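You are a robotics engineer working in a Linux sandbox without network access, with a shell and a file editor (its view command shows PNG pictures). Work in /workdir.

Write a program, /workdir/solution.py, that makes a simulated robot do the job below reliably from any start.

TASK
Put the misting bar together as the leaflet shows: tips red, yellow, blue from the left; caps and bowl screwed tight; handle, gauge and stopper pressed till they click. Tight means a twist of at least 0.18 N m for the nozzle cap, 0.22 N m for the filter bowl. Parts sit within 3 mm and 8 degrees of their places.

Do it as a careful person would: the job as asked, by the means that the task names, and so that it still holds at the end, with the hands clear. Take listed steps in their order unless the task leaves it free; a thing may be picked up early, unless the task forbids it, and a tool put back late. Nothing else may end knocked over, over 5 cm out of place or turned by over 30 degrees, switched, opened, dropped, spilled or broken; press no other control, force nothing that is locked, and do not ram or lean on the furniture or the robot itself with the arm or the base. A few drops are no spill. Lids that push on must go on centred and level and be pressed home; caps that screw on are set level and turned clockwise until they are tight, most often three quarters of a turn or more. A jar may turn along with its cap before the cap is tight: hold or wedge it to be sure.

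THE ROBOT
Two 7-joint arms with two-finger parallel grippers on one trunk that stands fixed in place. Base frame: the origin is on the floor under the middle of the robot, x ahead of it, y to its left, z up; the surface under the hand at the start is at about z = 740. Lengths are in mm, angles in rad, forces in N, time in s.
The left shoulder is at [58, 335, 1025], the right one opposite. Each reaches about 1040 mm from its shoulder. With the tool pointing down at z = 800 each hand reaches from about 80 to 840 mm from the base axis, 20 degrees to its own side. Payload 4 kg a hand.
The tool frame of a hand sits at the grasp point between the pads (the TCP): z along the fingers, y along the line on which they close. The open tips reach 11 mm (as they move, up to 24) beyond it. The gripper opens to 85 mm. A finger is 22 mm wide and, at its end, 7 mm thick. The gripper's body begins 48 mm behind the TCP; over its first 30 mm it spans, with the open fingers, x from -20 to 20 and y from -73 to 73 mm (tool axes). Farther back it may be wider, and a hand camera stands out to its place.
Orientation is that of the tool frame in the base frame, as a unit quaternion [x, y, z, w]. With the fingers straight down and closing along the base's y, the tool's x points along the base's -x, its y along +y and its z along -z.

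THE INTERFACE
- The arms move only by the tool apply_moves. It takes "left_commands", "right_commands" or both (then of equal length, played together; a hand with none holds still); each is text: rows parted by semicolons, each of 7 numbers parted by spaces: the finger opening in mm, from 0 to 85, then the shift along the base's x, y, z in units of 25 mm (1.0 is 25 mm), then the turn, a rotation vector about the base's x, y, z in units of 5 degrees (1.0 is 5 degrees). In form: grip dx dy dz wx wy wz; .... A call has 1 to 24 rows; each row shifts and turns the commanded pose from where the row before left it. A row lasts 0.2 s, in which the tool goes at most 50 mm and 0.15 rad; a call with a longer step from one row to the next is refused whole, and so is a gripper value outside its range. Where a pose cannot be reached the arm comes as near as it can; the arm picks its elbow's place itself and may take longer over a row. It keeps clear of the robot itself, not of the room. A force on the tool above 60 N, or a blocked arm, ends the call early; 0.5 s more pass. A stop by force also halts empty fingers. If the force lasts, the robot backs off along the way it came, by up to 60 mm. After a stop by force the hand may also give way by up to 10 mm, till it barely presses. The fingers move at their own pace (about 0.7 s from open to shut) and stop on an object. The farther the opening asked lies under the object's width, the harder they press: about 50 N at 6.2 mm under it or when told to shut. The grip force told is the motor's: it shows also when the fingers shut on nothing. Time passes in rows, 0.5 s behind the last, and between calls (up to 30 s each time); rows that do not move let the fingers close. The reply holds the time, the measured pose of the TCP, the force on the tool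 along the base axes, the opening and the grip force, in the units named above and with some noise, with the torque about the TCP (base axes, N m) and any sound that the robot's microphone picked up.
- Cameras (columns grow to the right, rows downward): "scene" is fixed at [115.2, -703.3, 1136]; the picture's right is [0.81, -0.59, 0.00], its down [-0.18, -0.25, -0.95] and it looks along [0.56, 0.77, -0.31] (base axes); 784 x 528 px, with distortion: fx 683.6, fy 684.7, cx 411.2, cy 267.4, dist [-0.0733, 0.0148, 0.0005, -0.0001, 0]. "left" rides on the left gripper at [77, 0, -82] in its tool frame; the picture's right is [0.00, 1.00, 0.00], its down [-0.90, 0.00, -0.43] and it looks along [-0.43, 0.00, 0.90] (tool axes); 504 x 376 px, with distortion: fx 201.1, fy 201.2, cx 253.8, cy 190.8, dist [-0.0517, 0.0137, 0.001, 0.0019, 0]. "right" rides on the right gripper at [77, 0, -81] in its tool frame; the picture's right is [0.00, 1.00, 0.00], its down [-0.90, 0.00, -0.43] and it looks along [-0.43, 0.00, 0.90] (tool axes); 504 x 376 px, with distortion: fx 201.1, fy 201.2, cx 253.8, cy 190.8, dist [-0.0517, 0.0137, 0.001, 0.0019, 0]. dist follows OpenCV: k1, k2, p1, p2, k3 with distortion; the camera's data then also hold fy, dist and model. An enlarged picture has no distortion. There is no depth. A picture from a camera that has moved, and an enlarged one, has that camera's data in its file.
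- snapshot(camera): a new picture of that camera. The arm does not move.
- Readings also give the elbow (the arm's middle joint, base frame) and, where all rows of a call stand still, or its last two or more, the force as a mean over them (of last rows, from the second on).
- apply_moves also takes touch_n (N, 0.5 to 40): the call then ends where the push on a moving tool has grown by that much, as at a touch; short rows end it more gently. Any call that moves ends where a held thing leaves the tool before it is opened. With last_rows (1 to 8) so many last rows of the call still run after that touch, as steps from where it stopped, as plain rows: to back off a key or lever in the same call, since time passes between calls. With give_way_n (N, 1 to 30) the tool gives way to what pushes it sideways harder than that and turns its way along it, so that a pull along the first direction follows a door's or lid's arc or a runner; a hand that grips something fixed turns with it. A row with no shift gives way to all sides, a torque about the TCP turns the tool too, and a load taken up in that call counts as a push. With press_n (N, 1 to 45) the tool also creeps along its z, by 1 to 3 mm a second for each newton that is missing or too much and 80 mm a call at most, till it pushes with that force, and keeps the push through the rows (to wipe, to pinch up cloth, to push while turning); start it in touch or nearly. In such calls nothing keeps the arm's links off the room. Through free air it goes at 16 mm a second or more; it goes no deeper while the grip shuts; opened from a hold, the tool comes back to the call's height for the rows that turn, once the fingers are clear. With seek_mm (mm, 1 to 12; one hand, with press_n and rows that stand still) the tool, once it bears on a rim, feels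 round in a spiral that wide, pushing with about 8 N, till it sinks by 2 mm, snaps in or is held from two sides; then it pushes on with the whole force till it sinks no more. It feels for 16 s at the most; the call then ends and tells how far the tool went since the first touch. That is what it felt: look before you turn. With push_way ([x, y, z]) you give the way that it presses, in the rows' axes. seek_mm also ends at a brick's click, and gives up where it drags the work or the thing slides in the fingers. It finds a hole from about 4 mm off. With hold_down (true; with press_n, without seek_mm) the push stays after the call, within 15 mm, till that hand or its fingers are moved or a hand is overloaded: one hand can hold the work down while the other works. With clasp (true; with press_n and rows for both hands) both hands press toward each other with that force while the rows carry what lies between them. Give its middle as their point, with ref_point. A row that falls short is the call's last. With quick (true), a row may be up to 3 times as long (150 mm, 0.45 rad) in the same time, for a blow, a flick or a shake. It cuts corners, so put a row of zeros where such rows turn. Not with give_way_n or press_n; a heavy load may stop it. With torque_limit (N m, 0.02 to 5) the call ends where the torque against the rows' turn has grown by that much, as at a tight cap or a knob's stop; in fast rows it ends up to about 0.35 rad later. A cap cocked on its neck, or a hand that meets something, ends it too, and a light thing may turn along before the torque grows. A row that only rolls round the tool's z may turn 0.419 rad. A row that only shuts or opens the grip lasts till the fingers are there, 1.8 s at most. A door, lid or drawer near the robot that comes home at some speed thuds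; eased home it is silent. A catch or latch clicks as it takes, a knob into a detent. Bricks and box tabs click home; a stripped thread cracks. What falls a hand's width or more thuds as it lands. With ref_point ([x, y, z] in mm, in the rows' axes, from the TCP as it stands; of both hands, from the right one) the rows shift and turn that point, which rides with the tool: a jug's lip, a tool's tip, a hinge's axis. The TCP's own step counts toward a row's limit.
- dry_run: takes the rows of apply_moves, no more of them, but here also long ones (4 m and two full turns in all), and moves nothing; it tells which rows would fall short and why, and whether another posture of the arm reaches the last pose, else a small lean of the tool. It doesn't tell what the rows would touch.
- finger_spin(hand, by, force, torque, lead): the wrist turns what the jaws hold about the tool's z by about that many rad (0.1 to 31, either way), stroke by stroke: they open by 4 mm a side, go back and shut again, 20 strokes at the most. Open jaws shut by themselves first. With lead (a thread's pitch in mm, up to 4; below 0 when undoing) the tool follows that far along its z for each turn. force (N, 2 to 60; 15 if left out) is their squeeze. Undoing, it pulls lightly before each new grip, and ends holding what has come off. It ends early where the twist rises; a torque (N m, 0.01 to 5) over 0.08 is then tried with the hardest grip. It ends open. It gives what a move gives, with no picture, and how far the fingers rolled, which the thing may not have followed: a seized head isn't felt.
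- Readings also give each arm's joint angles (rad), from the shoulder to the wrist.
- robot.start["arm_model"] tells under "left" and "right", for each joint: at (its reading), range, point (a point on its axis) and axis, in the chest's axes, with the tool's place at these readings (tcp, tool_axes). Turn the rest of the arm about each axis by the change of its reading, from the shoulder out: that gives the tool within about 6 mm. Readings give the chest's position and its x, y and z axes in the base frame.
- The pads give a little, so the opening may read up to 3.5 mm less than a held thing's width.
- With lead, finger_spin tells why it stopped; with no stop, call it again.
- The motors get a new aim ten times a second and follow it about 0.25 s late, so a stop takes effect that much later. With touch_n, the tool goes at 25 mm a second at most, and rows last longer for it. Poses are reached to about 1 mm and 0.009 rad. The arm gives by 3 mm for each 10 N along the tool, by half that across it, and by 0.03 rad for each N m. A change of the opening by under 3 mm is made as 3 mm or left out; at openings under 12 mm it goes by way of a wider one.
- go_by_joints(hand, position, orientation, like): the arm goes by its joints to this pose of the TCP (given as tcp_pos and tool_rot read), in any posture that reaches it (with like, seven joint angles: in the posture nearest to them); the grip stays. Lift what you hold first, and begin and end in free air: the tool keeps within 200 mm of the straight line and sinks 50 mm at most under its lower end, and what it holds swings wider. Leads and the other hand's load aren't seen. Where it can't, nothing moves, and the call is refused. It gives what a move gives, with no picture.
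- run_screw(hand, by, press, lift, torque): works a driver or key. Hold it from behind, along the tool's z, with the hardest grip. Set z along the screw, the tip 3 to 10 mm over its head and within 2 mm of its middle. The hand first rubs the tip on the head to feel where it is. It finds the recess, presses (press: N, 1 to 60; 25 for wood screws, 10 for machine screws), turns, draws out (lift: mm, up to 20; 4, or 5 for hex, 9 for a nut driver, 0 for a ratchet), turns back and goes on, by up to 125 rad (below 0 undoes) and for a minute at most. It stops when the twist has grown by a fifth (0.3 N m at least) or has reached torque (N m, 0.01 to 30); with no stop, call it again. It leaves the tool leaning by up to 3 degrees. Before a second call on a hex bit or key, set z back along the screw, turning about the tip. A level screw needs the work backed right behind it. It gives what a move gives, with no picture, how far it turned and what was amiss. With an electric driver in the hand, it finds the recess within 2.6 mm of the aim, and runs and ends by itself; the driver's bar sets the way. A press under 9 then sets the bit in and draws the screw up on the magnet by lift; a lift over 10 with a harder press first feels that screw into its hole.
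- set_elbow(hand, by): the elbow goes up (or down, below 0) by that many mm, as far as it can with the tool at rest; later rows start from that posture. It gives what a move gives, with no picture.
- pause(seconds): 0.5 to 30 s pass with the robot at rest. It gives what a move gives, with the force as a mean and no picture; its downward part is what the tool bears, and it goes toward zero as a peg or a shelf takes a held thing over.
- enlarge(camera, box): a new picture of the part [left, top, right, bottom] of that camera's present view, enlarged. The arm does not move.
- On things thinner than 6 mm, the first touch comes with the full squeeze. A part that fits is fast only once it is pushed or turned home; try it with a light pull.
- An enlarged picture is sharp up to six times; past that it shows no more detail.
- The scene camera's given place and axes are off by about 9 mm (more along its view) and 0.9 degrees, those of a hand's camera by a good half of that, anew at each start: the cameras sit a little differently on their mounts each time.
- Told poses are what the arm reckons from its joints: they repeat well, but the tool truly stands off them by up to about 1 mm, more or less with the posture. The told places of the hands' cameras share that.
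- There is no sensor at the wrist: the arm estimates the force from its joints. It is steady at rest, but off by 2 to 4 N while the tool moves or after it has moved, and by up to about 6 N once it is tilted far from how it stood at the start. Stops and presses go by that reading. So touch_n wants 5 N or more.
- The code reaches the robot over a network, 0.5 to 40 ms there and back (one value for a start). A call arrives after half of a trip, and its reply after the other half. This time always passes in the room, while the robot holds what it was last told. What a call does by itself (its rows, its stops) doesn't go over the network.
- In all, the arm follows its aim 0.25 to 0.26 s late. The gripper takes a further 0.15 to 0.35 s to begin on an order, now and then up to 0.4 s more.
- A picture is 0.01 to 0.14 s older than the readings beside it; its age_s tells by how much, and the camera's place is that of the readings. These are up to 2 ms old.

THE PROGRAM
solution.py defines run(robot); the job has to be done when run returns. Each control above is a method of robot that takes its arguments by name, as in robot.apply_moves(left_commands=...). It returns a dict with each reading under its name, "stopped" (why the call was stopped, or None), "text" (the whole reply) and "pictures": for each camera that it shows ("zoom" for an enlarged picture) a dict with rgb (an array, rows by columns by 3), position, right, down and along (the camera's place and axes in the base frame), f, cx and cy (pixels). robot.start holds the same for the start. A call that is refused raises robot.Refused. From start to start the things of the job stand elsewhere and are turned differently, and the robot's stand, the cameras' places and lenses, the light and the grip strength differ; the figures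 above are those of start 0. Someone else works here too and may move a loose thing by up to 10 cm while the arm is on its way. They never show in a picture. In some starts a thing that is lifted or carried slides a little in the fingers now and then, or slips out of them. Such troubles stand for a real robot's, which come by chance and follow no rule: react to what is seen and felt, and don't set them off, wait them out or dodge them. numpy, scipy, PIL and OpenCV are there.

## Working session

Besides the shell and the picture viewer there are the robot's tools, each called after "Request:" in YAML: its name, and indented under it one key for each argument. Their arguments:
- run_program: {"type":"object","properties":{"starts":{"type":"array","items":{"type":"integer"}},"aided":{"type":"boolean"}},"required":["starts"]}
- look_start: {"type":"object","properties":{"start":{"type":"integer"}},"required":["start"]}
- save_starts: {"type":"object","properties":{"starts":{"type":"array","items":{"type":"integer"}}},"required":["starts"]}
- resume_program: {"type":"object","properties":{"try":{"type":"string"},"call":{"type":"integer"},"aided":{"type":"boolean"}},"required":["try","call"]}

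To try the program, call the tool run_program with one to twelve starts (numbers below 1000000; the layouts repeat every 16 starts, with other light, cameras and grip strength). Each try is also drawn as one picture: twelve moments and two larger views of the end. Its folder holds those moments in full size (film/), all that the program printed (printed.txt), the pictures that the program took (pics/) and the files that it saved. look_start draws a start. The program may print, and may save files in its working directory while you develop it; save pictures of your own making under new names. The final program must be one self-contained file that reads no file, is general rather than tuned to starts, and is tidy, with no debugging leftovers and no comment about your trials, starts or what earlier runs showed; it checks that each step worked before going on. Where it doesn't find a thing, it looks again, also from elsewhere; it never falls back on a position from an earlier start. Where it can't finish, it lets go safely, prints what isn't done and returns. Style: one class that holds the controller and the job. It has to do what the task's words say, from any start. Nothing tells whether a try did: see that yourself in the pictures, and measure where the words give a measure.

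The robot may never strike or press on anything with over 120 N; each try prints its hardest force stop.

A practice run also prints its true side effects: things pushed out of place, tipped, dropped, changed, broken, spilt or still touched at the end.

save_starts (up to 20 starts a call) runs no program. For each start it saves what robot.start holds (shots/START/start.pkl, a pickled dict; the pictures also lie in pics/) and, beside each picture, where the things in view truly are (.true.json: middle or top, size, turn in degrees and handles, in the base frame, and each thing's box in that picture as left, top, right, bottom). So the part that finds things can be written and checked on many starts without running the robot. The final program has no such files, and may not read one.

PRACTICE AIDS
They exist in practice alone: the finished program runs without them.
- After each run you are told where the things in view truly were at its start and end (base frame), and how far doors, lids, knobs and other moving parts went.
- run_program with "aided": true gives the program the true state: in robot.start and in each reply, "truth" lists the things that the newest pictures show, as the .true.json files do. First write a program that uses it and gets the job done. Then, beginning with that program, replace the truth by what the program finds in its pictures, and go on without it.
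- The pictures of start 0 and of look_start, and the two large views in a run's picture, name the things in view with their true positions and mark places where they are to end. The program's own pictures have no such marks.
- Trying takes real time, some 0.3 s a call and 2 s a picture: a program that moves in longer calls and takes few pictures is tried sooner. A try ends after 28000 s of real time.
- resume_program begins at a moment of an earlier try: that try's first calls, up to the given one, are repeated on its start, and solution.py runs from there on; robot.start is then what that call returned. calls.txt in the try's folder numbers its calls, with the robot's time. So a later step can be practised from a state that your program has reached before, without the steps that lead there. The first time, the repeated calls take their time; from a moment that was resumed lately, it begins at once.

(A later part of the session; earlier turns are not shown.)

```bash
cd /workdir; wc -l src/*; cat src/f_job.py
```

```text
  240 src/a_geometry.py
   92 src/b_models.py
  233 src/c_vision.py
  282 src/d_search.py
  331 src/e_planning.py
  587 src/f_job.py
 1765 total
# ---------------------------------------------------------------- the job

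ATTEMPTS = 8
PARKING = {hand: pose(yawed(60 * side) @ DOWN, [330, 430 * side, 1080]) for hand, side in SIDES.items()}
# Place, yaw and forward tilt of the left hand as it surveys the table; the right hand mirrors them.
LOOKOUTS = [((440, 400, 1080), 25, 0), ((700, 280, 1060), 0, 15), ((470, 130, 1080), 0, 0)]
TILES = [[left, top, left + 200, top + 149] for top in (0, 105) for left in (0, 152, 304)]


class MistingBarJob:
    """Drives the robot, one hand at a time, and carries out the leaflet's steps.

    A step that doesn't go as planned raises RuntimeError; the part is then looked for and taken afresh.
    """

    def __init__(self, robot):
        self.robot, self.readings = robot, dict(robot.start)
        self.openings = dict.fromkeys(HANDS, 85.0)
        self.mounts = dict.fromkeys(HANDS, np.zeros(6))
        self.gains = {hand: white_balance(robot.start["pictures"][hand]["rgb"]) for hand in HANDS}
        self.load = None  # the part in the fingers, in the tool's frame
        self.snaps = self.surveys = 0
        self.bar, self.ground = None, np.full(MAP_SIZE, TABLE + 150, np.float32)
        self.loose, self.fitted, self.done = [], {}, []
        self.lost_at = None
        self.first_views = {}
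        for self.hand in HANDS:
            self.first_views[self.hand] = self.view(robot.start["pictures"][self.hand])

    # ------------------------------------------------------------ readings and moves

    def call(self, name, **arguments):
        reply = getattr(self.robot, name)(**arguments)
        self.readings.update(reply)
        self.snaps += any(line.startswith("heard") and "snap" in line for line in reply["text"].splitlines())
        return reply

    def reading(self, name):
        return np.array(self.readings[f"{self.hand}_{name}"], float)

    def tool(self):
        return pose(Rotation.from_quat(self.reading("tool_rot")).as_matrix(), self.reading("tcp_pos"))

    def roll(self):
        return np.degrees(self.reading("joint angles")[6]) + 180

    def rows(self, poses):
        rows = (row(self.openings[self.hand], a, b) for a, b in zip(poses, poses[1:]))
        return {f"{self.hand}_commands": ";".join(rows)}

    def stand(self, rows, **options):
        self.call("apply_moves", **self.rows([self.tool()] * (rows + 1)), **options)

    def grip(self, opening):
        self.openings[self.hand] = opening
        self.stand(1)

    def holds(self, width):
        return -4.5 < self.reading("opening") - width < 2.5 and self.reading("grip_force") > 5

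    def follow(self, path, stride=45.0, **options):
        """Moves the tool through the poses; tells whether a force stopped it on the way."""
        ahead = short_steps(self.tool(), path, stride)[1:]
        for _ in range(2 * len(ahead) + 1):
            poses = short_steps(self.tool(), ahead[:21], 49)[:24]
            stopped = self.call("apply_moves", **self.rows(poses + poses[-1:]), **options)["stopped"]
            if self.load and not self.holds(self.load.width):
                self.lost_at, self.load = self.tool().t, None
                raise RuntimeError("the part slipped out of the fingers")
            if stopped and "left the tool" not in stopped:
                return True
            if not stopped and apart(self.tool(), poses[-1]) > 16:
                raise RuntimeError("the arm fell short")
            gaps = [apart(self.tool() if stopped else poses[-1], stop) for stop in ahead[:21]]
            ahead = ahead[int(np.argmin(gaps or [0])) + (not stopped):]
            if not ahead:
                break
        return False

    def sink(self, goal, force, leeway, stride=4.0):
        """Lowers the tool to the goal or to a touch, and tells how far above the goal it ends.

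        A touch that comes more than the leeway too early counts only if it comes again at the same height.
        """
        last = np.inf
        for _ in range(6):
            over = shifted(goal, (self.tool().t[2] - goal.t[2] - 2) * UP)
            self.follow([over, goal], stride, touch_n=force)
            gap = self.tool().t[2] - goal.t[2]
            log('sink', gap, self.reading('contact_force'))  #DBG
            if gap < leeway or abs(gap - last) < 1.3:
                break
            last = gap
            self.follow([shifted(goal, (gap + 5) * UP)])
        return gap

    def heights(self, without=None):
        things = [thing for thing in self.loose + list(self.fitted.values()) if thing is not without]
        return stamp(self.ground.copy(), things)

    def path(self, start, goal, roll, load, heights, other_way=False):
        points = [BODY_POINTS[::3], finger_points(50)[::15], finger_points(0)[::30]]
        points += [placed(load, load.shape.few[:80])] if load else []
        return route(self.hand, start, goal, roll, np.concatenate(points), heights, other_way)

    def in_reach(self, path):
        poses = [self.tool()]
        for stop in path:
            poses += [stop] if apart(stop, poses[-1]) > 0.2 else []
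        try:
            return len(poses) == 1 or "every row is in reach" in self.call("dry_run", **self.rows(poses))["text"]
        except self.robot.Refused:
            return False

    def travel(self, goal, opening=None):
        """Takes the tool to a pose, over whatever stands in between."""
        heights = margins(self.heights())[-1]
        paths = (self.path(self.tool(), goal, self.roll(), self.load, heights, way) for way in (False, True))
        path = next(filter(self.in_reach, paths), None)
        if path is None:
            raise RuntimeError("the arm can't get there")
        if opening is not None:
            self.openings[self.hand] = opening
        if self.follow(path):
            raise RuntimeError("the arm met something")

    def park(self, afresh=False):
        """Takes the hand out of the way; afresh also brings the arm back to its first posture."""
        parking = PARKING[self.hand]
        if apart(self.tool(), parking) > 20 and not afresh:
            with suppress(RuntimeError):
                self.travel(parking, 85)
        if apart(self.tool(), parking) > 20 or afresh:
            with suppress(RuntimeError):
                self.follow([shifted(self.tool(), max(1000 - self.tool().t[2], 0) * UP)])
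            self.call("go_by_joints", hand=self.hand, position=parking.t.tolist(),
                      orientation=Rotation.from_matrix(parking.R).as_quat().tolist(),
                      like=self.first_views[self.hand].joints.tolist())

    def use(self, hand):
        if hand != self.hand:
            self.park()
            self.hand = hand

    def choose(self, ways, part=None):
        """The cheapest of the ways that the arm can go, with its hand in use; None if there is none."""
        heights, failed = margins(self.heights())[-1], []
        costs = {hand: min(way.cost for way in ways if way.hand == hand) + 0.6 * (hand != self.hand)
                 for hand in {way.hand for way in ways}}
        for hand in sorted(costs, key=costs.get):
            self.use(hand)
            for way in ways:
                tried = [other for other in failed if other.hand == hand]
                if way.hand != hand or len(tried) > 15 or any(alike(way, other) for other in tried):
                    continue
                over = hover(way.take, part) if part else way.take
                path = self.path(self.tool(), over, self.roll(), None, heights) + [way.take]
                if way.put:
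                    load = Record(shape=part.shape, **vars(compose(inverse(way.take), part)))
                    path += self.path(way.take, hover(way.put, entry=way.target.entry), posture(hand, way.take)[2],
                                      load, heights) + [way.put]
                if self.in_reach(path):
                    log('way', way.hand, way.cost, 'failed', len(failed), way.take, way.put)  #DBG
                    return way
                log('dry', way.hand, way.cost, way.take, way.put, self.readings['text'][:300])  #DBG
                failed.append(way)
        return None

    def go_to_one(self, ways, part=None, opening=85):
        """Goes to the cheapest of these poses that is in reach, or hovers there over a part."""
        way = self.choose(ways, part)
        if way is None:
            raise RuntimeError("no hand reaches the place")
        self.travel(hover(way.take, part) if part else way.take, opening)
        return way

    # ------------------------------------------------------------ looking

    def view(self, picture):
        view = read_picture(picture, self.gains[self.hand])
        view.hand, view.tool, view.joints = self.hand, self.tool(), self.reading("joint angles")
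        view.blockers = np.concatenate([finger_boxes(self.reading("opening")), BODY_BOXES[:1]]) + [-2, 2]
        remount(view, self.mounts[self.hand])
        return view

    def enlarged(self, box):
        return self.view(self.call("enlarge", camera=self.hand, box=[int(side) for side in box])["pictures"]["zoom"])

    def look(self, point, size):
        """An enlarged view around a point that shows about size mm from top to bottom."""
        first, tool = self.first_views[self.hand], self.tool()
        point = placed(first.tool, (point - tool.t) @ tool.R)
        frame = np.array(first.soft.shape[1::-1])
        half = np.clip(size * pixels_per_mm(first, point) / frame[1], 0.17, 1) * frame / 2
        centre = np.clip(project(first, point), half, frame - half)
        return self.enlarged(np.r_[centre - half, centre + half])

    def look_round(self, point, distance, take_views):
        """Views of a point from two sides."""
        views = []
        for _ in range(2):
            self.go_to_one(vantages(point, distance, margins(self.heights()), views[-1:]))
            views += take_views()
        return views

    def tiles(self):
        return [self.enlarged(box) for box in TILES]

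    def survey(self):
        """Looks over the whole table, each time from other places, and finds the bar, the trays and the parts."""
        shift = np.array([[0, 0, 0], [-40, 70, -40], [40, -50, -30]])[self.surveys % 3]
        self.surveys += 1
        overviews, tiles = [], []
        for hand in sorted(HANDS, key=lambda hand: hand != self.hand):
            self.use(hand)
            for place, yaw, tilt in LOOKOUTS:
                self.travel(pose(tilted(-tilt) @ yawed(yaw * SIDES[hand]) @ DOWN, (place + shift) * [1, SIDES[hand], 1]), 85)
                overviews.append(self.view(self.call("snapshot", camera=hand)["pictures"][hand]))
                tiles += self.tiles()
        if self.bar is None:
            self.locate_bar(tiles, overviews)
        bare = height_map(self.bar, [])
        found = [find_behind(overviews, overviews + tiles, self.bar, name, bare) for name in SURROUNDINGS]
        log('surroundings', found)  #DBG
        self.ground, self.loose = height_map(self.bar, [thing for thing in found if thing]), []
        self.loose = find_parts(tiles, list(self.fitted.values()), self.heights())
        log('parts', self.loose)  #DBG

    def locate_bar(self, tiles, overviews):
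        """Finds the bar, and from views of its ports all round also how the cameras truly sit on the hands."""
        bar, close_views = find_bar(tiles), []

        def adjust(bar, names, reach):
            marks = port_marks(tiles + close_views, bar, names, reach) if bar else []
            if len(marks) < 6:
                raise RuntimeError("the bar isn't to be seen")
            bar, self.mounts = calibrate(marks, bar)
            log('calibrated', len(marks), bar, self.mounts)  #DBG
            for view in tiles + overviews + close_views + list(self.first_views.values()):
                remount(view, self.mounts[view.hand])
            return bar

        bar = adjust(bar, ("drain", "gauge", "filter"), 16)
        for hand in sorted(HANDS, key=lambda hand: hand != self.hand):
            self.use(hand)
            ports = sorted((station(bar, name).t + PORT_HEIGHT * UP for name in ("nozzle 3", "nozzle 1", "valve")),
                           key=lambda point: -SIDES[hand] * point[1])
            for yaw, distance in ((50, 290), (140, 230), (230, 250)):
                with suppress(RuntimeError):
                    self.travel(vantage(ports[0], yawed(yaw * SIDES[hand]) @ DOWN, distance))
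                    close_views += [self.look(point, 190) for point in ports[:2]]
        self.bar = adjust(adjust(bar, STATIONS, 4.5), STATIONS, 2)

    def parts_of(self, name):
        """The loose parts of a kind; a lost part is first looked for where it was, then everywhere."""
        if self.lost_at is not None:
            spot, self.lost_at = np.r_[self.lost_at[:2], TABLE + 15], None
            with suppress(RuntimeError):
                views = self.look_round(spot, 300, self.tiles)
                found = find_parts(views, self.loose + list(self.fitted.values()), self.heights())
                log('found nearby', found)  #DBG
                self.loose += found
        if not any(part.name == name for part in self.loose):
            self.survey()
        parts = [part for part in self.loose if part.name == name]
        if not parts:
            raise RuntimeError("it isn't to be seen")
        return parts

    def replace(self, part, by=None):
        """Notes that a loose part lies otherwise than was thought, or that it is gone."""
        self.loose = [other for other in self.loose if other is not part] + [by] * (by is not None)

    def confirm(self, part, take):
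        """Looks at the part under the hand; returns it and the tool's pose for it, as it truly lies."""
        seen = recognise(part, [self.look(middle(part), part.shape.span + 25)], self.heights(part))
        log('confirm', part, seen)  #DBG
        if seen.score < LIKELY:
            self.lost_at = middle(part)
            self.replace(part)
            raise RuntimeError("it isn't where it was")
        self.replace(part, seen)
        corrected = compose(seen, compose(inverse(part), take))
        if apart(corrected, take) > 18 or np.linalg.norm(middle(seen) - middle(part)) > 5:
            raise RuntimeError("it lies otherwise than it seemed")
        return seen, corrected

    def true_shift(self, base):
        """By how much a thing on the bar is off its reckoned place, as this hand sees it from here."""
        view = self.look(base.t + min(base.shape.bounds[2, 1], PORT_HEIGHT) * UP, np.ptp(base.shape.bounds[0]) + 30)
        view.slack = 0.1
        if self.load:
            points = placed(self.load, self.load.shape.few)
            view.blockers = np.concatenate([view.blockers, [np.c_[points.min(0) - 1, points.max(0) + 1]]])
        above = [part for part in self.fitted.values() if part.t[2] > base.t[2] and part.shape is not base.shape]
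< truncated lines 303-306 >
...> 0.05)

    def measure_load(self):
        """Sees how the part truly sits in the fingers."""
        tool = self.tool()
        held = make(self.load.name, self.load.shape, **vars(compose(tool, self.load)))
        view = self.look(middle(held), held.shape.span + 20)
        view.slack = 0.1
        across = turn(np.radians(-37) * tool.R[:, 1]) @ tool.R
        guesses = [held, sweep([held], [view], flat_shifts(9, 1) @ across.T * [1, 1, 1])[0]]
        doubt = spread([2, 1.2, 1.5], [8 if held.name == "ring" else 1.5, 8, 3], tool.R)
        options = [fit_part(guess, [view], None, doubt, (3, 2.5, 1.8, 1.2, 1, 1)) for guess in guesses]
        seen = options[int(options[1].score > options[0].score + 0.08)]
        log('load', held, options, 'shift', (middle(seen) - middle(held)) @ tool.R, 'turn', np.degrees(twist(seen.R @ held.R.T)) @ tool.R)  #DBG
        if seen.score > 0.4:
            vars(self.load).update(vars(compose(inverse(tool), seen)))

    def check_seat(self, seat):
        """Makes sure that the part just let go of sits in its place; else it counts as loose again."""
        heights = self.heights()
        view = self.look(middle(seat), seat.shape.span + 25)
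        part = fit_part(seat, [view], heights, spread([1.5, 1.5, 1.5], [4, 4, 8]), (3.5, 2.5, 1.8, 1.2, 1, 1))
        log('seated', seat, part, is_seated(part, seat))  #DBG
        if part.score < 0.5 or not is_seated(part, seat):
            self.loose.append(seat)
            try:
                views = self.look_round(middle(seat), 210, lambda: [self.look(middle(seat), seat.shape.span + 45)])
            finally:
                self.replace(seat)
            part = find_perched(seat, views, heights)
            log('perched', part, is_seated(part, seat))  #DBG
            if part.score < 0.5:
                self.lost_at = seat.t
                raise RuntimeError("it didn't stay in its place")
            if not is_seated(part, seat):
                self.loose.append(part)
                raise RuntimeError("it sits askew")

    # ------------------------------------------------------------ handling the parts

    def plan(self, parts, seat):
        """The best of these parts to take and the way to move it: to the seat, or first to a better position."""
        symmetry, ways = KINDS[seat.name].symmetry, []
        maps = [margins(self.heights(part)) for part in parts]
        for part, room in zip(parts, maps):
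            found = ring_transfers(part, seat, room) if seat.name == "ring" else transfers(part, [seat], symmetry, room)
            ways.append(found)
        for limit in (6, np.inf):
            for k in sorted(range(len(parts)), key=lambda k: min((way.cost for way in ways[k]), default=np.inf)):
                if limit > 6 and seat.name != "ring":
                    ways[k] = sorted(ways[k] + detours(parts[k], seat, maps[k]), key=lambda way: way.cost)
                way = self.choose([way for way in ways[k] if way.cost < limit], parts[k])
                if way:
                    return parts[k], way
        return self.plan_to_make_room(parts[0])

    def plan_to_make_room(self, part):
        """A neighbour that hems a part in, and the way to move it aside."""
        def distance(other):
            return np.linalg.norm(middle(other) - middle(part))

        for other in sorted(self.loose, key=distance):
            if 0 < distance(other) < 90 and other.name not in ("green tip", "ring"):
                maps = margins(self.heights(other))
                way = self.choose(transfers(other, lay_bys(other.name, self.heights()), 15, maps), other)
                if way:
                    return other, way
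        self.park(afresh=True)
        raise RuntimeError("no hand gets hold of it")

    def take(self, part, way):
        self.travel(hover(way.take, part), way.width + OPEN_BY)
        part, way.take = self.confirm(part, way.take)
        free = self.sink(way.take, 9, 3, 5) < 3
        if free:
            self.grip(0 if part.name in (*CLICKS, "ring") else way.width - SQUEEZE)
        log('gripped', free, way.width, self.reading('opening'), self.reading('grip_force'), self.tool().t - way.take.t)  #DBG
        if not (free and self.holds(way.width)):
            self.let_go(way, part)
            self.lost_at = middle(part)
            self.replace(part)
            raise RuntimeError("the fingers didn't get hold of it")
        self.replace(part)
        self.load = Record(name=part.name, shape=part.shape, width=way.width, **vars(compose(inverse(way.take), part)))
        self.load.t += (way.take.t - self.tool().t) @ way.take.R * [1, 0, 1]
        self.follow([shifted(self.tool(), 12 * UP)], 6)

    def let_go(self, way, part):
        self.load = None
        self.grip(way.width + (5.5 if part.name == "ring" else OPEN_BY))
        self.follow([hover(self.tool(), part)], 20)

    def put(self, way):
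        """Sets the load in its target, aiming by sight and going down by touch; returns the target as it was seen."""
        target, leeway = way.target, 3.5
        for attempt in range(3):
            self.travel(hover(landing(way.put, self.load, target), entry=target.entry))
            self.measure_load()
            shift = self.true_shift(target.base) if target.base else np.zeros(3)
            goal = landing(self.tool(), self.load, shifted(target, shift))
            self.follow([shifted(goal, (target.entry + 14) * UP), shifted(goal, (target.entry + 7) * UP)], 20)
            beyond = 0 if self.load.name == "ring" else 4
            deepest = shifted(goal, -beyond * UP)
            gap = self.sink(deepest, 6, beyond + leeway, 2.5) - beyond
            if gap > leeway and target.entry:
                self.stand(2, press_n=8, seek_mm=4, push_way=[0, 0, -1])
                log('seek', self.readings['text'][-400:], self.tool().t - goal.t)  #DBG
                gap = self.tool().t[2] - goal.t[2]
            log('put', target.name, attempt, 'gap', gap)  #DBG
            if gap < leeway or not target.base:
                return shifted(target, shift)
            self.follow([hover(self.tool())], 20)
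        raise RuntimeError("it doesn't go in")

    def move(self, part, way):
        """Carries a part to the way's target; if that fails, it is put back where it was."""
        self.take(part, way)
        try:
            target = self.put(way)
        except RuntimeError:
            if self.load:
                self.travel(hover(way.take))
                self.sink(shifted(way.take, -3 * UP), 6, 6)
                self.let_go(way, part)
                self.loose.append(part)
            raise
        if target.name in CLICKS and target.base and angle(way.put.R[:, 2], -UP) < 20:
            self.stand(5, press_n=26, push_way=[0, 0, -1])
            log('pressed in grip', self.snaps, self.tool().t, self.reading('contact_force'))  #DBG
            self.load = None
            self.follow([shifted(self.tool(), 1 * UP)])
        self.let_go(way, target)
        return target

    def raise_ring(self, ring):
        """Tips the ring on its post, where it lies too snug to be taken by its wall."""
        way = self.go_to_one(ring_presses(ring, margins(self.heights(ring))), ring, 0)
        seen, press = self.confirm(ring, way.take)
        self.follow([shifted(press, 16 * UP), shifted(press, 11 * UP)], 20)
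        self.sink(press, 7, 2, 1.2)
        self.follow([shifted(self.tool(), 3 * unit((press.t - seen.t) * [1, 1, 0]) + 15 * UP), hover(press)], 15)
        view, heights = self.look(middle(seen), 75), self.heights(seen)
        tipped = shifted(way.outcome, seen.t - ring.t)
        options = [fit_part(guess, [view], heights, spread([3, 3, 0.8], [8, 8, 0.1]), (4, 3, 2, 1.2, 1))
                   for guess in (tipped, seen)]
        best = max(options, key=lambda option: option.score)
        best.leaning = True
        log('tipped', options)  #DBG
        self.replace(seen, best)

    def place(self, name, where):
        """Gets a part of this kind into its place on the bar."""
        seat = seat_of(self.bar, name, where)
        if name.endswith("tip"):
            seat.base = self.fitted["strainer", where]
        for _ in range(ATTEMPTS):
            try:
                parts = self.parts_of(name)
                if name == "ring" and is_on_post(parts[0]):
                    self.raise_ring(parts[0])
                    continue
                target = self.move(*self.plan(parts, seat))
                if target.base is None:
                    self.loose.append(make(target.name, target.shape, target.R, target.t))
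                    continue
                self.check_seat(shifted(seat, (target.t - seat.t) * [1, 1, 0] * (name != "ring")))
                self.fitted[name, where] = seat
                return seat
            except (RuntimeError, self.robot.Refused) as mishap:
                print(f"{name} for {where}: {mishap}")
                self.free_the_hand()
        raise RuntimeError("it couldn't be put in its place")

    def free_the_hand(self):
        """Sets down what the hand may still hold, and lifts it clear."""
        with suppress(RuntimeError):
            if self.load:
                self.sink(shifted(self.tool(), (TABLE - self.tool().t[2]) * UP), 7, 0)
        with suppress(RuntimeError):
            if self.load or self.reading("grip_force") > 5 and self.reading("opening") > 3:
                self.lost_at, self.load = self.tool().t, None
                self.grip(min(self.reading("opening") + OPEN_BY + 3, 85))
            self.follow([shifted(self.tool(), max(TABLE + 170 - self.tool().t[2], 0) * UP)], 20)

    def twist_by(self, degrees, stride, rest=0, **options):
        """Turns the tool clockwise about the vertical; tells whether a rising torque stopped it."""
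        count, start = int(np.ceil(abs(degrees) / stride)), self.tool()
        poses = [pose(R @ start.R, start.t) for R in yawed(np.linspace(0, -degrees, count + 1))]
        stopped = self.call("apply_moves", **self.rows(poses + poses[-1:] * rest), **options)["stopped"]
        return bool(stopped) and "torque" in stopped

    def screw(self, seat):
        """Turns a part down its thread, stroke by stroke, until it resists with well over the twist asked for."""
        (needed, squeeze), width = THREADS[seat.name], KINDS[seat.name].grips[0][0]
        top = seat.t + seat.shape.bounds[2, 1] * UP
        grips = pose(yawed(BEARINGS) @ DOWN, np.tile(top + (tip_reach(width) - 18) * UP, (len(BEARINGS), 1)))
        ways = visits(grips, width + 14, margins(self.heights(seat)))
        for way in ways:
            way.cost += SIDES[way.hand] * posture(way.hand, way.take)[2] / 400 - (way.hand == "left") * 0.9
        way = self.go_to_one(sorted(ways, key=lambda way: way.cost), seat, width + 14)
        centre, sunk = way.take.t + self.true_shift(seat), 0.0
        for _ in range(9):
            self.twist_by(SIDES[self.hand] * (180 - self.roll()) - 144 - 1e-3, 22)
            self.follow([pose(yawed(swing_and_yaw(self.tool().R)[1]) @ DOWN, centre - sunk * UP)], 12)
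            self.grip(squeeze)
            if not self.holds(width):
                raise RuntimeError("it isn't on its thread")
            idle = self.reading("ft_torque")[2]
            stopped = self.twist_by(270, 13, press_n=4, torque_limit=1.7 * needed)
            sunk = min(sunk + 1.5, 6)
            log('stroke', stopped, idle, self.tool().t, self.reading('ft_torque'), self.roll())  #DBG
            tight = (stopped or self.reading("ft_torque")[2] > needed) and self.tighten(needed)
            self.grip(width + 14)
            if tight:
                break
        self.follow([hover(self.tool(), seat)], 20)
        if not tight:
            raise RuntimeError("it doesn't get tight")
        seat.t = seat.t - THREAD_DEPTH * UP
        part = fit_part(seat, [self.look(middle(seat), seat.shape.span + 25)], self.heights(seat),
                        spread([0.7, 0.7, 3], 3), (4, 2.5, 1.8, 1.2, 1))
        log('screwed', seat, part)  #DBG

    def tighten(self, needed):
        """Turns on in small steps; tells whether the twist stays well over what is needed."""
        twists = []
        while len(twists) < 9:
            self.twist_by(3.5, 4, rest=2)
            twists.append(self.reading("ft_torque")[2])
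            log('twist', twists[-1], self.reading('grip_force'))  #DBG
            if len(twists) > 2 and np.mean(twists[-3:]) > 1.7 * needed:
                return True
        return np.mean(twists[-6:]) > 1.3 * needed

    def click(self, seat, snaps):
        """Presses on a part with the closed fingers until it has clicked."""
        top = seat.t + CLICKS[seat.name] * UP
        turns = seat.R @ yawed([0, 180] if seat.name == "handle" else BEARINGS) @ DOWN
        R = (turn(np.radians([0, 10, 20])[:, None] * seat.R[:, 1] * -1)[:, None] @ turns).reshape(-1, 3, 3)
        presses = pose(R, top - tip_reach(0) * R[:, :, 2])
        for force in (32, 45, 45):
            if self.snaps > snaps:
                return
            ways = visits(presses, 0, margins(self.heights(seat)), angle(R[:, :, 2], -UP) / 4)
            press = shifted(self.go_to_one(ways, seat, 0).take, self.true_shift(seat))
            self.follow([shifted(press, 20 * UP), shifted(press, 12 * UP)], 20)
            self.sink(shifted(press, -4 * UP), 7, 7, 2.5)
            self.stand(6, press_n=force, push_way=[0, 0, -1])
            log('pressed', force, self.snaps, self.tool().t - press.t, self.reading('contact_force'))  #DBG
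            self.follow([shifted(press, 15 * UP), hover(press, seat)], 15)
        if self.snaps == snaps:
            raise RuntimeError("it doesn't click")

    def carry_out(self, name, where):
        snaps = self.snaps
        seat = self.place(name, where)
        if name in THREADS:
            self.screw(seat)
        if name in CLICKS:
            self.click(seat, snaps)
        self.done.append((name, where))

    def run(self):
        for self.hand in HANDS:
            self.park()
        for _ in range(3):
            if self.bar is None:
                with suppress(RuntimeError, self.robot.Refused):
                    self.survey()
        self.work()

    def work(self):
        given_up = set()
        for name, where in STEPS if self.bar else ():
            if where not in given_up and (name, where) not in self.done:
                try:
                    self.carry_out(name, where)
                except (RuntimeError, self.robot.Refused) as mishap:
                    print(f"{name} for {where}: {mishap}")
                    given_up.add(where)
                    self.free_the_hand()
        with suppress(self.robot.Refused):
            self.park()
        left = [f"{name} at {where}" for name, where in STEPS if (name, where) not in self.done]
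        print("Not done: " + ", ".join(left) if left else "The misting bar is complete.")


def run(robot):
    MistingBarJob(robot).run()
```

```bash
cd /workdir; cat src/a_geometry.py src/b_models.py
```

```text
"""Puts the misting bar together: finds the parts with the hand cameras and fits them in the leaflet's order.

Lengths are in mm, angles in degrees unless they are joint angles, and all poses are in the base frame.
"""
from contextlib import suppress
from functools import lru_cache
from types import SimpleNamespace as Record

import cv2
import numpy as np
from scipy.optimize import least_squares
from scipy.spatial.transform import Rotation

HANDS = ("left", "right")
SIDES = {"left": 1, "right": -1}
TABLE = 740.0
UP = np.array([0.0, 0.0, 1.0])
DOWN = np.diag([-1.0, 1.0, -1.0])
MAP_ORIGIN, MAP_SIZE = np.array([100.0, -850.0]), (1200, 1750)


# ---------------------------------------------------------------- geometry

def unit(v):
    v = np.asarray(v, float)
    return v / np.maximum(np.linalg.norm(v, axis=-1, keepdims=True), 1e-12)


def turn(vector):
    return Rotation.from_rotvec(vector).as_matrix()


def yawed(degrees):
    return turn(np.multiply.outer(np.radians(degrees), UP))


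def tilted(degrees):
    return turn(np.multiply.outer(np.radians(degrees), [0.0, 1.0, 0.0]))


def angle(a, b):
    return np.degrees(np.arccos(np.clip((unit(a) * unit(b)).sum(-1), -1, 1)))


def heading(v):
    return np.degrees(np.arctan2(v[..., 1], v[..., 0]))


def wrapped(degrees):
    return (degrees + 180) % 360 - 180


def twist(R):
    return Rotation.from_matrix(R).as_rotvec()


def pose(R, t):
    return Record(R=R, t=np.array(t, float))


def compose(a, b):
    return pose(a.R @ b.R, (a.R @ b.t[..., None])[..., 0] + a.t)


def inverse(a):
    return pose(a.R.T, -a.t @ a.R)


def shifted(a, shift):
    return Record(**{**vars(a), "t": a.t + shift})


def apart(a, b):
    """How far two poses differ, with a degree counting as 2 mm."""
    return np.linalg.norm(a.t - b.t) + 2 * np.degrees(np.linalg.norm(twist(a.R @ b.R.T)))


def steps(low, high, gap):
    """Middles of equal pieces, each at most gap long, from low to high."""
    count = max(1, int(np.ceil(abs(high - low) / gap)))
    return low + (np.arange(count) + 0.5) * (high - low) / count


def lattice(*axes):
    return np.stack(np.meshgrid(*axes, indexing="ij"), -1).reshape(-1, len(axes))


def box_skin(box, gap):
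    """Points on the faces, edges and corners of a box given as three (low, high) pairs."""
    axes = [np.linspace(low, high, int(np.ceil((high - low) / gap)) + 1) for low, high in box]
    return np.concatenate([lattice(*axes[:k], box[k], *axes[k + 1:]) for k in range(3)])


def solid(profile=(), blocks=(), gap=1.0, colour=None, tinted=(-1, 300)):
    """A shape made of a turned body and of boxes, with its colour over the range of heights tinted.

    The profile lists (radius, height) from the foot outward, up and back in; a third entry marks a corner
    that shows no edge. A crease row holds a point, the edge's direction there and the outward direction.
    """
    corners = np.array([corner[:2] for corner in profile], float).reshape(-1, 2)
    runs = np.roll(corners, -1, 0) - corners
    normals = unit(runs[:, ::-1] * [1, -1])
    boxes = np.array(blocks, float).reshape(-1, 3, 2)
    creases, skin, section = [], [], None

    def circle(r, z, spacing):
        a = steps(0, 2 * np.pi, spacing / max(r, 1))
        return np.c_[r * np.cos(a), r * np.sin(a), z + 0 * a], np.c_[np.cos(a), np.sin(a), 0 * a]

    for k, corner in enumerate(corners):
        if corner[0] > 0 and len(profile[k]) == 2:
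            points, out = circle(*corner, gap)
            lean = unit(normals[k] + normals[k - 1])
            creases.append(np.c_[points, np.cross(UP, out), lean[0] * out + lean[1] * UP])
        for s in np.r_[0, steps(0, 1, 0.7 / np.linalg.norm(runs[k]))]:
            skin.append(circle(*(corner + s * runs[k]), 0.7)[0])
    if len(corners):
        pixels = np.round((corners - [0, corners[:, 1].min() - 1]) * 10).astype(np.int32)
        section = cv2.fillPoly(np.zeros(pixels.max(0)[::-1] + 3, np.uint8), [pixels], 1) > 0
    for box in boxes:
        skin.append(box_skin(box, 0.7))
        for k in range(3):
            points = lattice(*box[:k], steps(box[k, 0] + 0.5, box[k, 1] - 0.5, gap), *box[k + 1:])
            out = unit(np.sign(points - box.mean(1)) * (np.arange(3) != k))
            creases.append(np.c_[points, 0 * points + np.eye(3)[k], out])
    skin = np.concatenate(skin).astype(np.float32)
    bounds = np.c_[skin.min(0), skin.max(0)].astype(float)
    few = skin[np.random.default_rng(0).choice(len(skin), 800)].astype(float)
    tint = few[(few[:, 2] > tinted[0]) & (few[:, 2] < tinted[1])][:50]
    return Record(corners=corners, runs=runs, normals=normals, section=section, boxes=boxes, gap=gap, skin=skin,
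                  creases=np.concatenate(creases), bounds=bounds, middle=bounds.mean(1), few=few, colour=colour,
                  tint=tint - unit(tint * [1, 1, 0]), span=np.linalg.norm(np.ptp(bounds, axis=1)))


def inside(shape, points):
    hit = np.zeros(points.shape[:-1], bool)
    for box in shape.boxes:
        hit |= ((points > box[:, 0]) & (points < box[:, 1])).all(-1)
    if shape.section is not None:
        row = ((points[..., 2] - shape.corners[:, 1].min() + 1) * 10 + 0.5).astype(int)
        column = (np.hypot(points[..., 0], points[..., 1]) * 10 + 0.5).astype(int)
        hit |= shape.section[row.clip(0, len(shape.section) - 1), column.clip(0, shape.section.shape[1] - 1)]
    return hit


def outline(shape, eye, count):
    """Up to count rows of the shape's creases and rims that show from the eye, in the shape's own frame."""
    rows = [shape.creases]
    distance, bearing = np.hypot(eye[0], eye[1]) + 1e-6, np.arctan2(eye[1], eye[0])
    for corner, run, normal in zip(shape.corners, shape.runs, shape.normals):
        length = np.linalg.norm(run)
        if normal[0] < 0.05 or length < 1.5:
            continue
        cosine = (corner[0] - normal[1] / normal[0] * (eye[2] - corner[1])) / distance
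        if abs(cosine) < 1:
            along = corner + steps(0, 1, shape.gap / length)[:, None] * run
            for a in (bearing - np.arccos(cosine), bearing + np.arccos(cosine)):
                plane = np.array([[np.cos(a), np.sin(a), 0], UP])
                rows.append(np.c_[along @ plane, np.tile(np.r_[run @ plane / length, normal @ plane], (len(along), 1))])
    rows = thinned(np.concatenate(rows), 2 * count)
    start = rows[:, :3] + 0.25 * rows[:, 6:]
    march = shape.span * np.linspace(0.1, 1, 24)[:, None] ** 2
    return thinned(rows[~inside(shape, start[:, None] + unit(eye - start)[:, None] * march).any(1)], count)


def halo(shape, rows, eye):
    """Points just outside the shape's silhouette as seen from the eye."""
    sight = unit(eye - rows[:, :3])
    points = rows[:, :3] + 2.2 * unit(rows[:, 6:] - sight * (rows[:, 6:] * sight).sum(1)[:, None])
    march = shape.span * np.linspace(-0.8, 0.8, 33)[:, None]
    return points[~inside(shape, points[:, None] + sight[:, None] * march).any(1)]


def thinned(rows, count):
    return rows[np.linspace(0, len(rows) - 1, min(count, len(rows))).astype(int)]


def placed(thing, points):
    return points @ thing.R.T + thing.t


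def middle(thing):
    return placed(thing, thing.shape.middle)


def cells(points):
    index = (points[..., :2] - MAP_ORIGIN + 0.5).astype(np.int32)
    return index[..., 0].clip(0, MAP_SIZE[0] - 1), index[..., 1].clip(0, MAP_SIZE[1] - 1)


def stamp(heights, things):
    """Raises a height map, in place, to the tops of these things."""
    for thing in things:
        points = placed(thing, thing.shape.skin)
        np.maximum.at(heights, cells(points), points[:, 2].astype(np.float32))
    return heights


def grown(heights, radius):
    return cv2.dilate(heights, cv2.getStructuringElement(cv2.MORPH_ELLIPSE, (2 * radius + 1,) * 2))


# ---------------------------------------------------------------- the gripper

def tip_reach(opening):
    """How far the finger tips stand beyond the TCP."""
    return np.sqrt(57.5 ** 2 - (opening / 2 - 5.5) ** 2) - 33


def finger_boxes(opening):
    """Pad, finger back, knuckle and outer link of both fingers, in the tool frame."""
    y, z = opening / 2, tip_reach(opening)
    one = np.array([[(-11, 11), (y, y + 7), (z - 38, z)], [(-7.5, 7.5), (y + 7, y + 14), (z - 38, z - 5)],
                    [(-19, 19), (max(y - 6, 0), y + 30), (-56, z - 37)], [(-14, 14), (y + 30, y / 2 + 52), (-56, z - 50)]])
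    other = one.copy()
    other[:, 1] = -one[:, 1, ::-1]
    return np.concatenate([one, other])


BODY_BOXES = np.array([[(-20, 20), (-68, 68), (-100, -56)], [(-62, 40), (-42, 42), (-150, -76)],
                       [(40, 106), (-25, 25), (-125, -70)], [(-47, 82), (-47, 47), (-190, -146)],
                       [(-50, 50), (-50, 50), (-355, -190)]], float)
BODY_POINTS = np.concatenate([box_skin(box, 14) for box in BODY_BOXES])


def finger_points(opening, closed=None):
    """Points on the fingers, and on the pads as they stand when closed further."""
    points = [box_skin(box, 3.7 if k % 4 < 2 else 7) for k, box in enumerate(finger_boxes(opening))]
    return np.concatenate(points + [box_skin(box, 3.7) for box in (finger_boxes(closed)[::4] if closed else ())])


def blocked(eye, points, boxes):
    """Whether the line from the eye to each point passes through one of the boxes."""
    enter, leave = 0.0, 1.0
    for k in range(3):
        first, second = (boxes[:, k].T - eye[k])[..., None] / (points[:, k] - eye[k] + 1e-9)
        enter, leave = np.maximum(enter, np.minimum(first, second)), np.minimum(leave, np.maximum(first, second))
    return (enter < leave).any(0)


# ---------------------------------------------------------------- the things of the job

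def kind(shape, grips=(), rests=(0, 180, 90), count=1, seat=0.0, mouth=0.0, symmetry=15):
    """A kind of part.

    A grip is (width, from height, to height) and, on a part that isn't round, the bearing of the hand; rests
    are the tilts it can lie at; seat is the height of its foot over the table when it is set in, and mouth
    that at which the foot meets its place; it fits there alike at turns that lie its symmetry apart.
    """
    return Record(shape=shape, grips=grips, rests=rests, count=count, seat=seat, mouth=mouth, symmetry=symmetry,
                  round=shape.section is not None)


def spray_tip(colour):
    shape = solid([(0, 0), (2, 0), (2.9, 3.4), (2.9, 6.3, 0), (8.9, 6.3), (8.9, 9.2), (6.6, 9.2, 0), (6.6, 21.5),
                   (4, 24), (0, 24)], colour=colour, tinted=(6, 23))
    return kind(shape, [(13.1, 9.2, 21.5), (17.7, 6.3, 9.2)], (0, 180, 102), seat=70, mouth=76)


KINDS = {
    "strainer": kind(solid([(0, 0), (3.4, 0), (4.9, 2.2), (4.9, 18.6, 0), (8.55, 18.6), (8.55, 27.1), (7.75, 27.9),
                            (4.7, 27.9), (3.9, 27.1), (3.9, 18.6, 0), (0, 18.6)], colour="brass", tinted=(19, 28)),
                     [(17.0, 18.6, 27.6)], (0, 180, 78), count=3, seat=48, mouth=66),
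    "red tip": spray_tip("red"),
    "yellow tip": spray_tip("yellow"),
    "blue tip": spray_tip("blue"),
    "green tip": spray_tip("green"),
    "cap": kind(solid([(11.5, 0), (16.15, 0), (16.15, 24), (15.2, 24.8), (7.7, 24.8), (6.9, 24), (6.9, 20, 0),
                       (11.5, 20, 0)], gap=1.5, colour="dark"),
                [(32.5, 1, 24)], count=3, seat=64, mouth=94),
    "ring": kind(solid([(19.35, 1), (20.35, 0), (23.3, 0), (24.3, 1), (24.3, 3), (23.3, 4), (20.35, 4), (19.35, 3)],
                       gap=3, colour="red", tinted=(3.9, 5)), rests=(0,), seat=56, mouth=56),
    "cartridge": kind(solid([(6.4, 0), (13.7, 0), (13.7, 2.4), (13.4, 2.5, 0), (13.4, 55.5, 0), (13.7, 55.6),
                             (13.7, 57.4), (13.1, 58), (6.8, 58), (6.4, 57.6)], gap=1.8, colour="dark"),
                      [(26.7, 20, 57.5)], (0, 90), seat=68, mouth=85.5),
    "bowl": kind(solid([(21.3, 0), (24, 0), (25, 1), (25, 15.9), (23.1, 15.9, 0), (23.1, 75.5), (0, 75.5),
                        (0, 73, 0), (21.3, 73, 0)], gap=2.5, colour="blue", tinted=(0.5, 15.5)),
                 [(46.2, 28, 74)], (91, 0, 180), seat=66, mouth=126),
    "handle": kind(solid(blocks=[[(-7.8, 7.8), (-9.8, 9.8), (0, 15.3)], [(-3.7, 3.7), (9.8, 25.6), (3.5, 19)],
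                                 [(-3.7, 3.7), (-25.6, -9.8), (3.5, 19)]], gap=1.3, colour="red", tinted=(2, 17)),
                   [(15.7, 0, 15.3, 90), (51.2, 3.5, 19, 0)], seat=55, mouth=63.5, symmetry=180),
    "stopper": kind(solid([(0, 0), (2.3, 0), (3.9, 2.7), (3.9, 16, 0), (7.35, 16), (7.35, 30.4), (5.8, 32), (0, 32)],
                          colour="orange", tinted=(2, 31)),
                    [(14.8, 16, 30.5)], (90, 180, 0), seat=49, mouth=64.3),
    "gauge": kind(solid([(0, 0), (3.2, 0), (4.65, 2.8), (4.65, 24.8, 0), (21, 24.8), (21, 42), (18.9, 42), (0, 42)],
                        gap=1.8, colour="pale", tinted=(25, 43)),
                  [(41.2, 25, 42)], (0, 180, 57), seat=49, mouth=64.3, symmetry=360),
}

# Hue and half width of each colour, in degrees.
HUES = {"red": (2, 16), "orange": (23, 12), "brass": (41, 15), "yellow": (50, 14), "green": (125, 45),
        "blue": (218, 28)}


def port(radius, flat, bore, top, wall, colour=None):
    """The top of a tube that stands on the bar."""
    return solid([(bore, top - wall, 0), (radius, top - wall, 0), (radius, top - 1), (radius - 1, top), (flat, top),
                  (bore, top - 1)], colour=colour, tinted=(top - 1, top + 1))


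def rod(radius, start, end):
    return solid([(0, start), (radius, start), (radius, end), (0, end)], gap=50)


# The bar's frame: the origin on the table under the drain, y along the bar toward the filter.
NOZZLE = port(11, 7, 6, 66, 9)
STATIONS = {
    "drain": (0.0, port(8.45, 5.1, 4.1, 64.3, 2.5, "blue")),
    "nozzle 3": (60.0, NOZZLE),
    "nozzle 2": (135.5, NOZZLE),
    "nozzle 1": (211.0, NOZZLE),
    "gauge": (284.0, port(8.45, 6.15, 5.1, 64.3, 2.5, "blue")),
    "valve": (351.0, solid(blocks=[[(-4.45, 4.45), (-2.74, 2.74), (53.5, 60.2)],
                                   [(-2.84, 2.84), (-1.21, 1.21), (60.2, 63.5)]], gap=0.6)),
    "filter": (426.0, solid([(0, 20), (24.9, 20, 0), (24.9, 55.7), (19.2, 55.7, 0), (19.2, 66.5), (17.7, 68),
                             (5.8, 68, 0), (5.8, 82), (3.7, 85.5), (0, 85.5)], gap=1.5)),
}
PORT_HEIGHT, PIPE_HEIGHT = 64.0, 30.5
PIPES = [rod(12, -16, 426), rod(9, 426, 490)] + [rod(14, s - 16, s + 16) for s in (0, 60, 135.5, 211, 284)]
VALVE_BODY = solid([(0, 20), (16, 20), (16, 47), (11, 53.5), (0, 53.5)], gap=50)
BOARD = solid(blocks=[[(-40, 40), (-23, 487), (0, 12)]] + [[(-16, 16), (s - 6, s + 6), (12, 36)]
                                                            for s in (30, 173.3, 317.5)], gap=50)
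WHITE_TRAY = solid(blocks=[[(-50.3, 50.3), (-110.2, 110.2), (0, 23)]], gap=4, colour="pale")
BLUE_TRAY = solid([(0, 23), (20.5, 23, 0), (20.5, 34, 0), (17.3, 34, 0), (17.3, 36, 0), (0, 36)],
                  [[(-35, 35), (-173, 37), (0, 23)]], gap=4, colour="blue")
LEAFLET = solid(blocks=[[(0, 0.5), (-210.5, 210.5), (0, 299)]], gap=8, colour="pale")
LEAFLET_STAND = solid(blocks=[[(140, 250), (-210, 210), (263, 264)]], gap=99)
# Shape, lean and range of distances behind the bar.
SURROUNDINGS = {"white tray": (WHITE_TRAY, 0, (70, 220)), "blue tray": (BLUE_TRAY, 0, (60, 210)),
                "leaflet": (LEAFLET, 28, (200, 390))}
```

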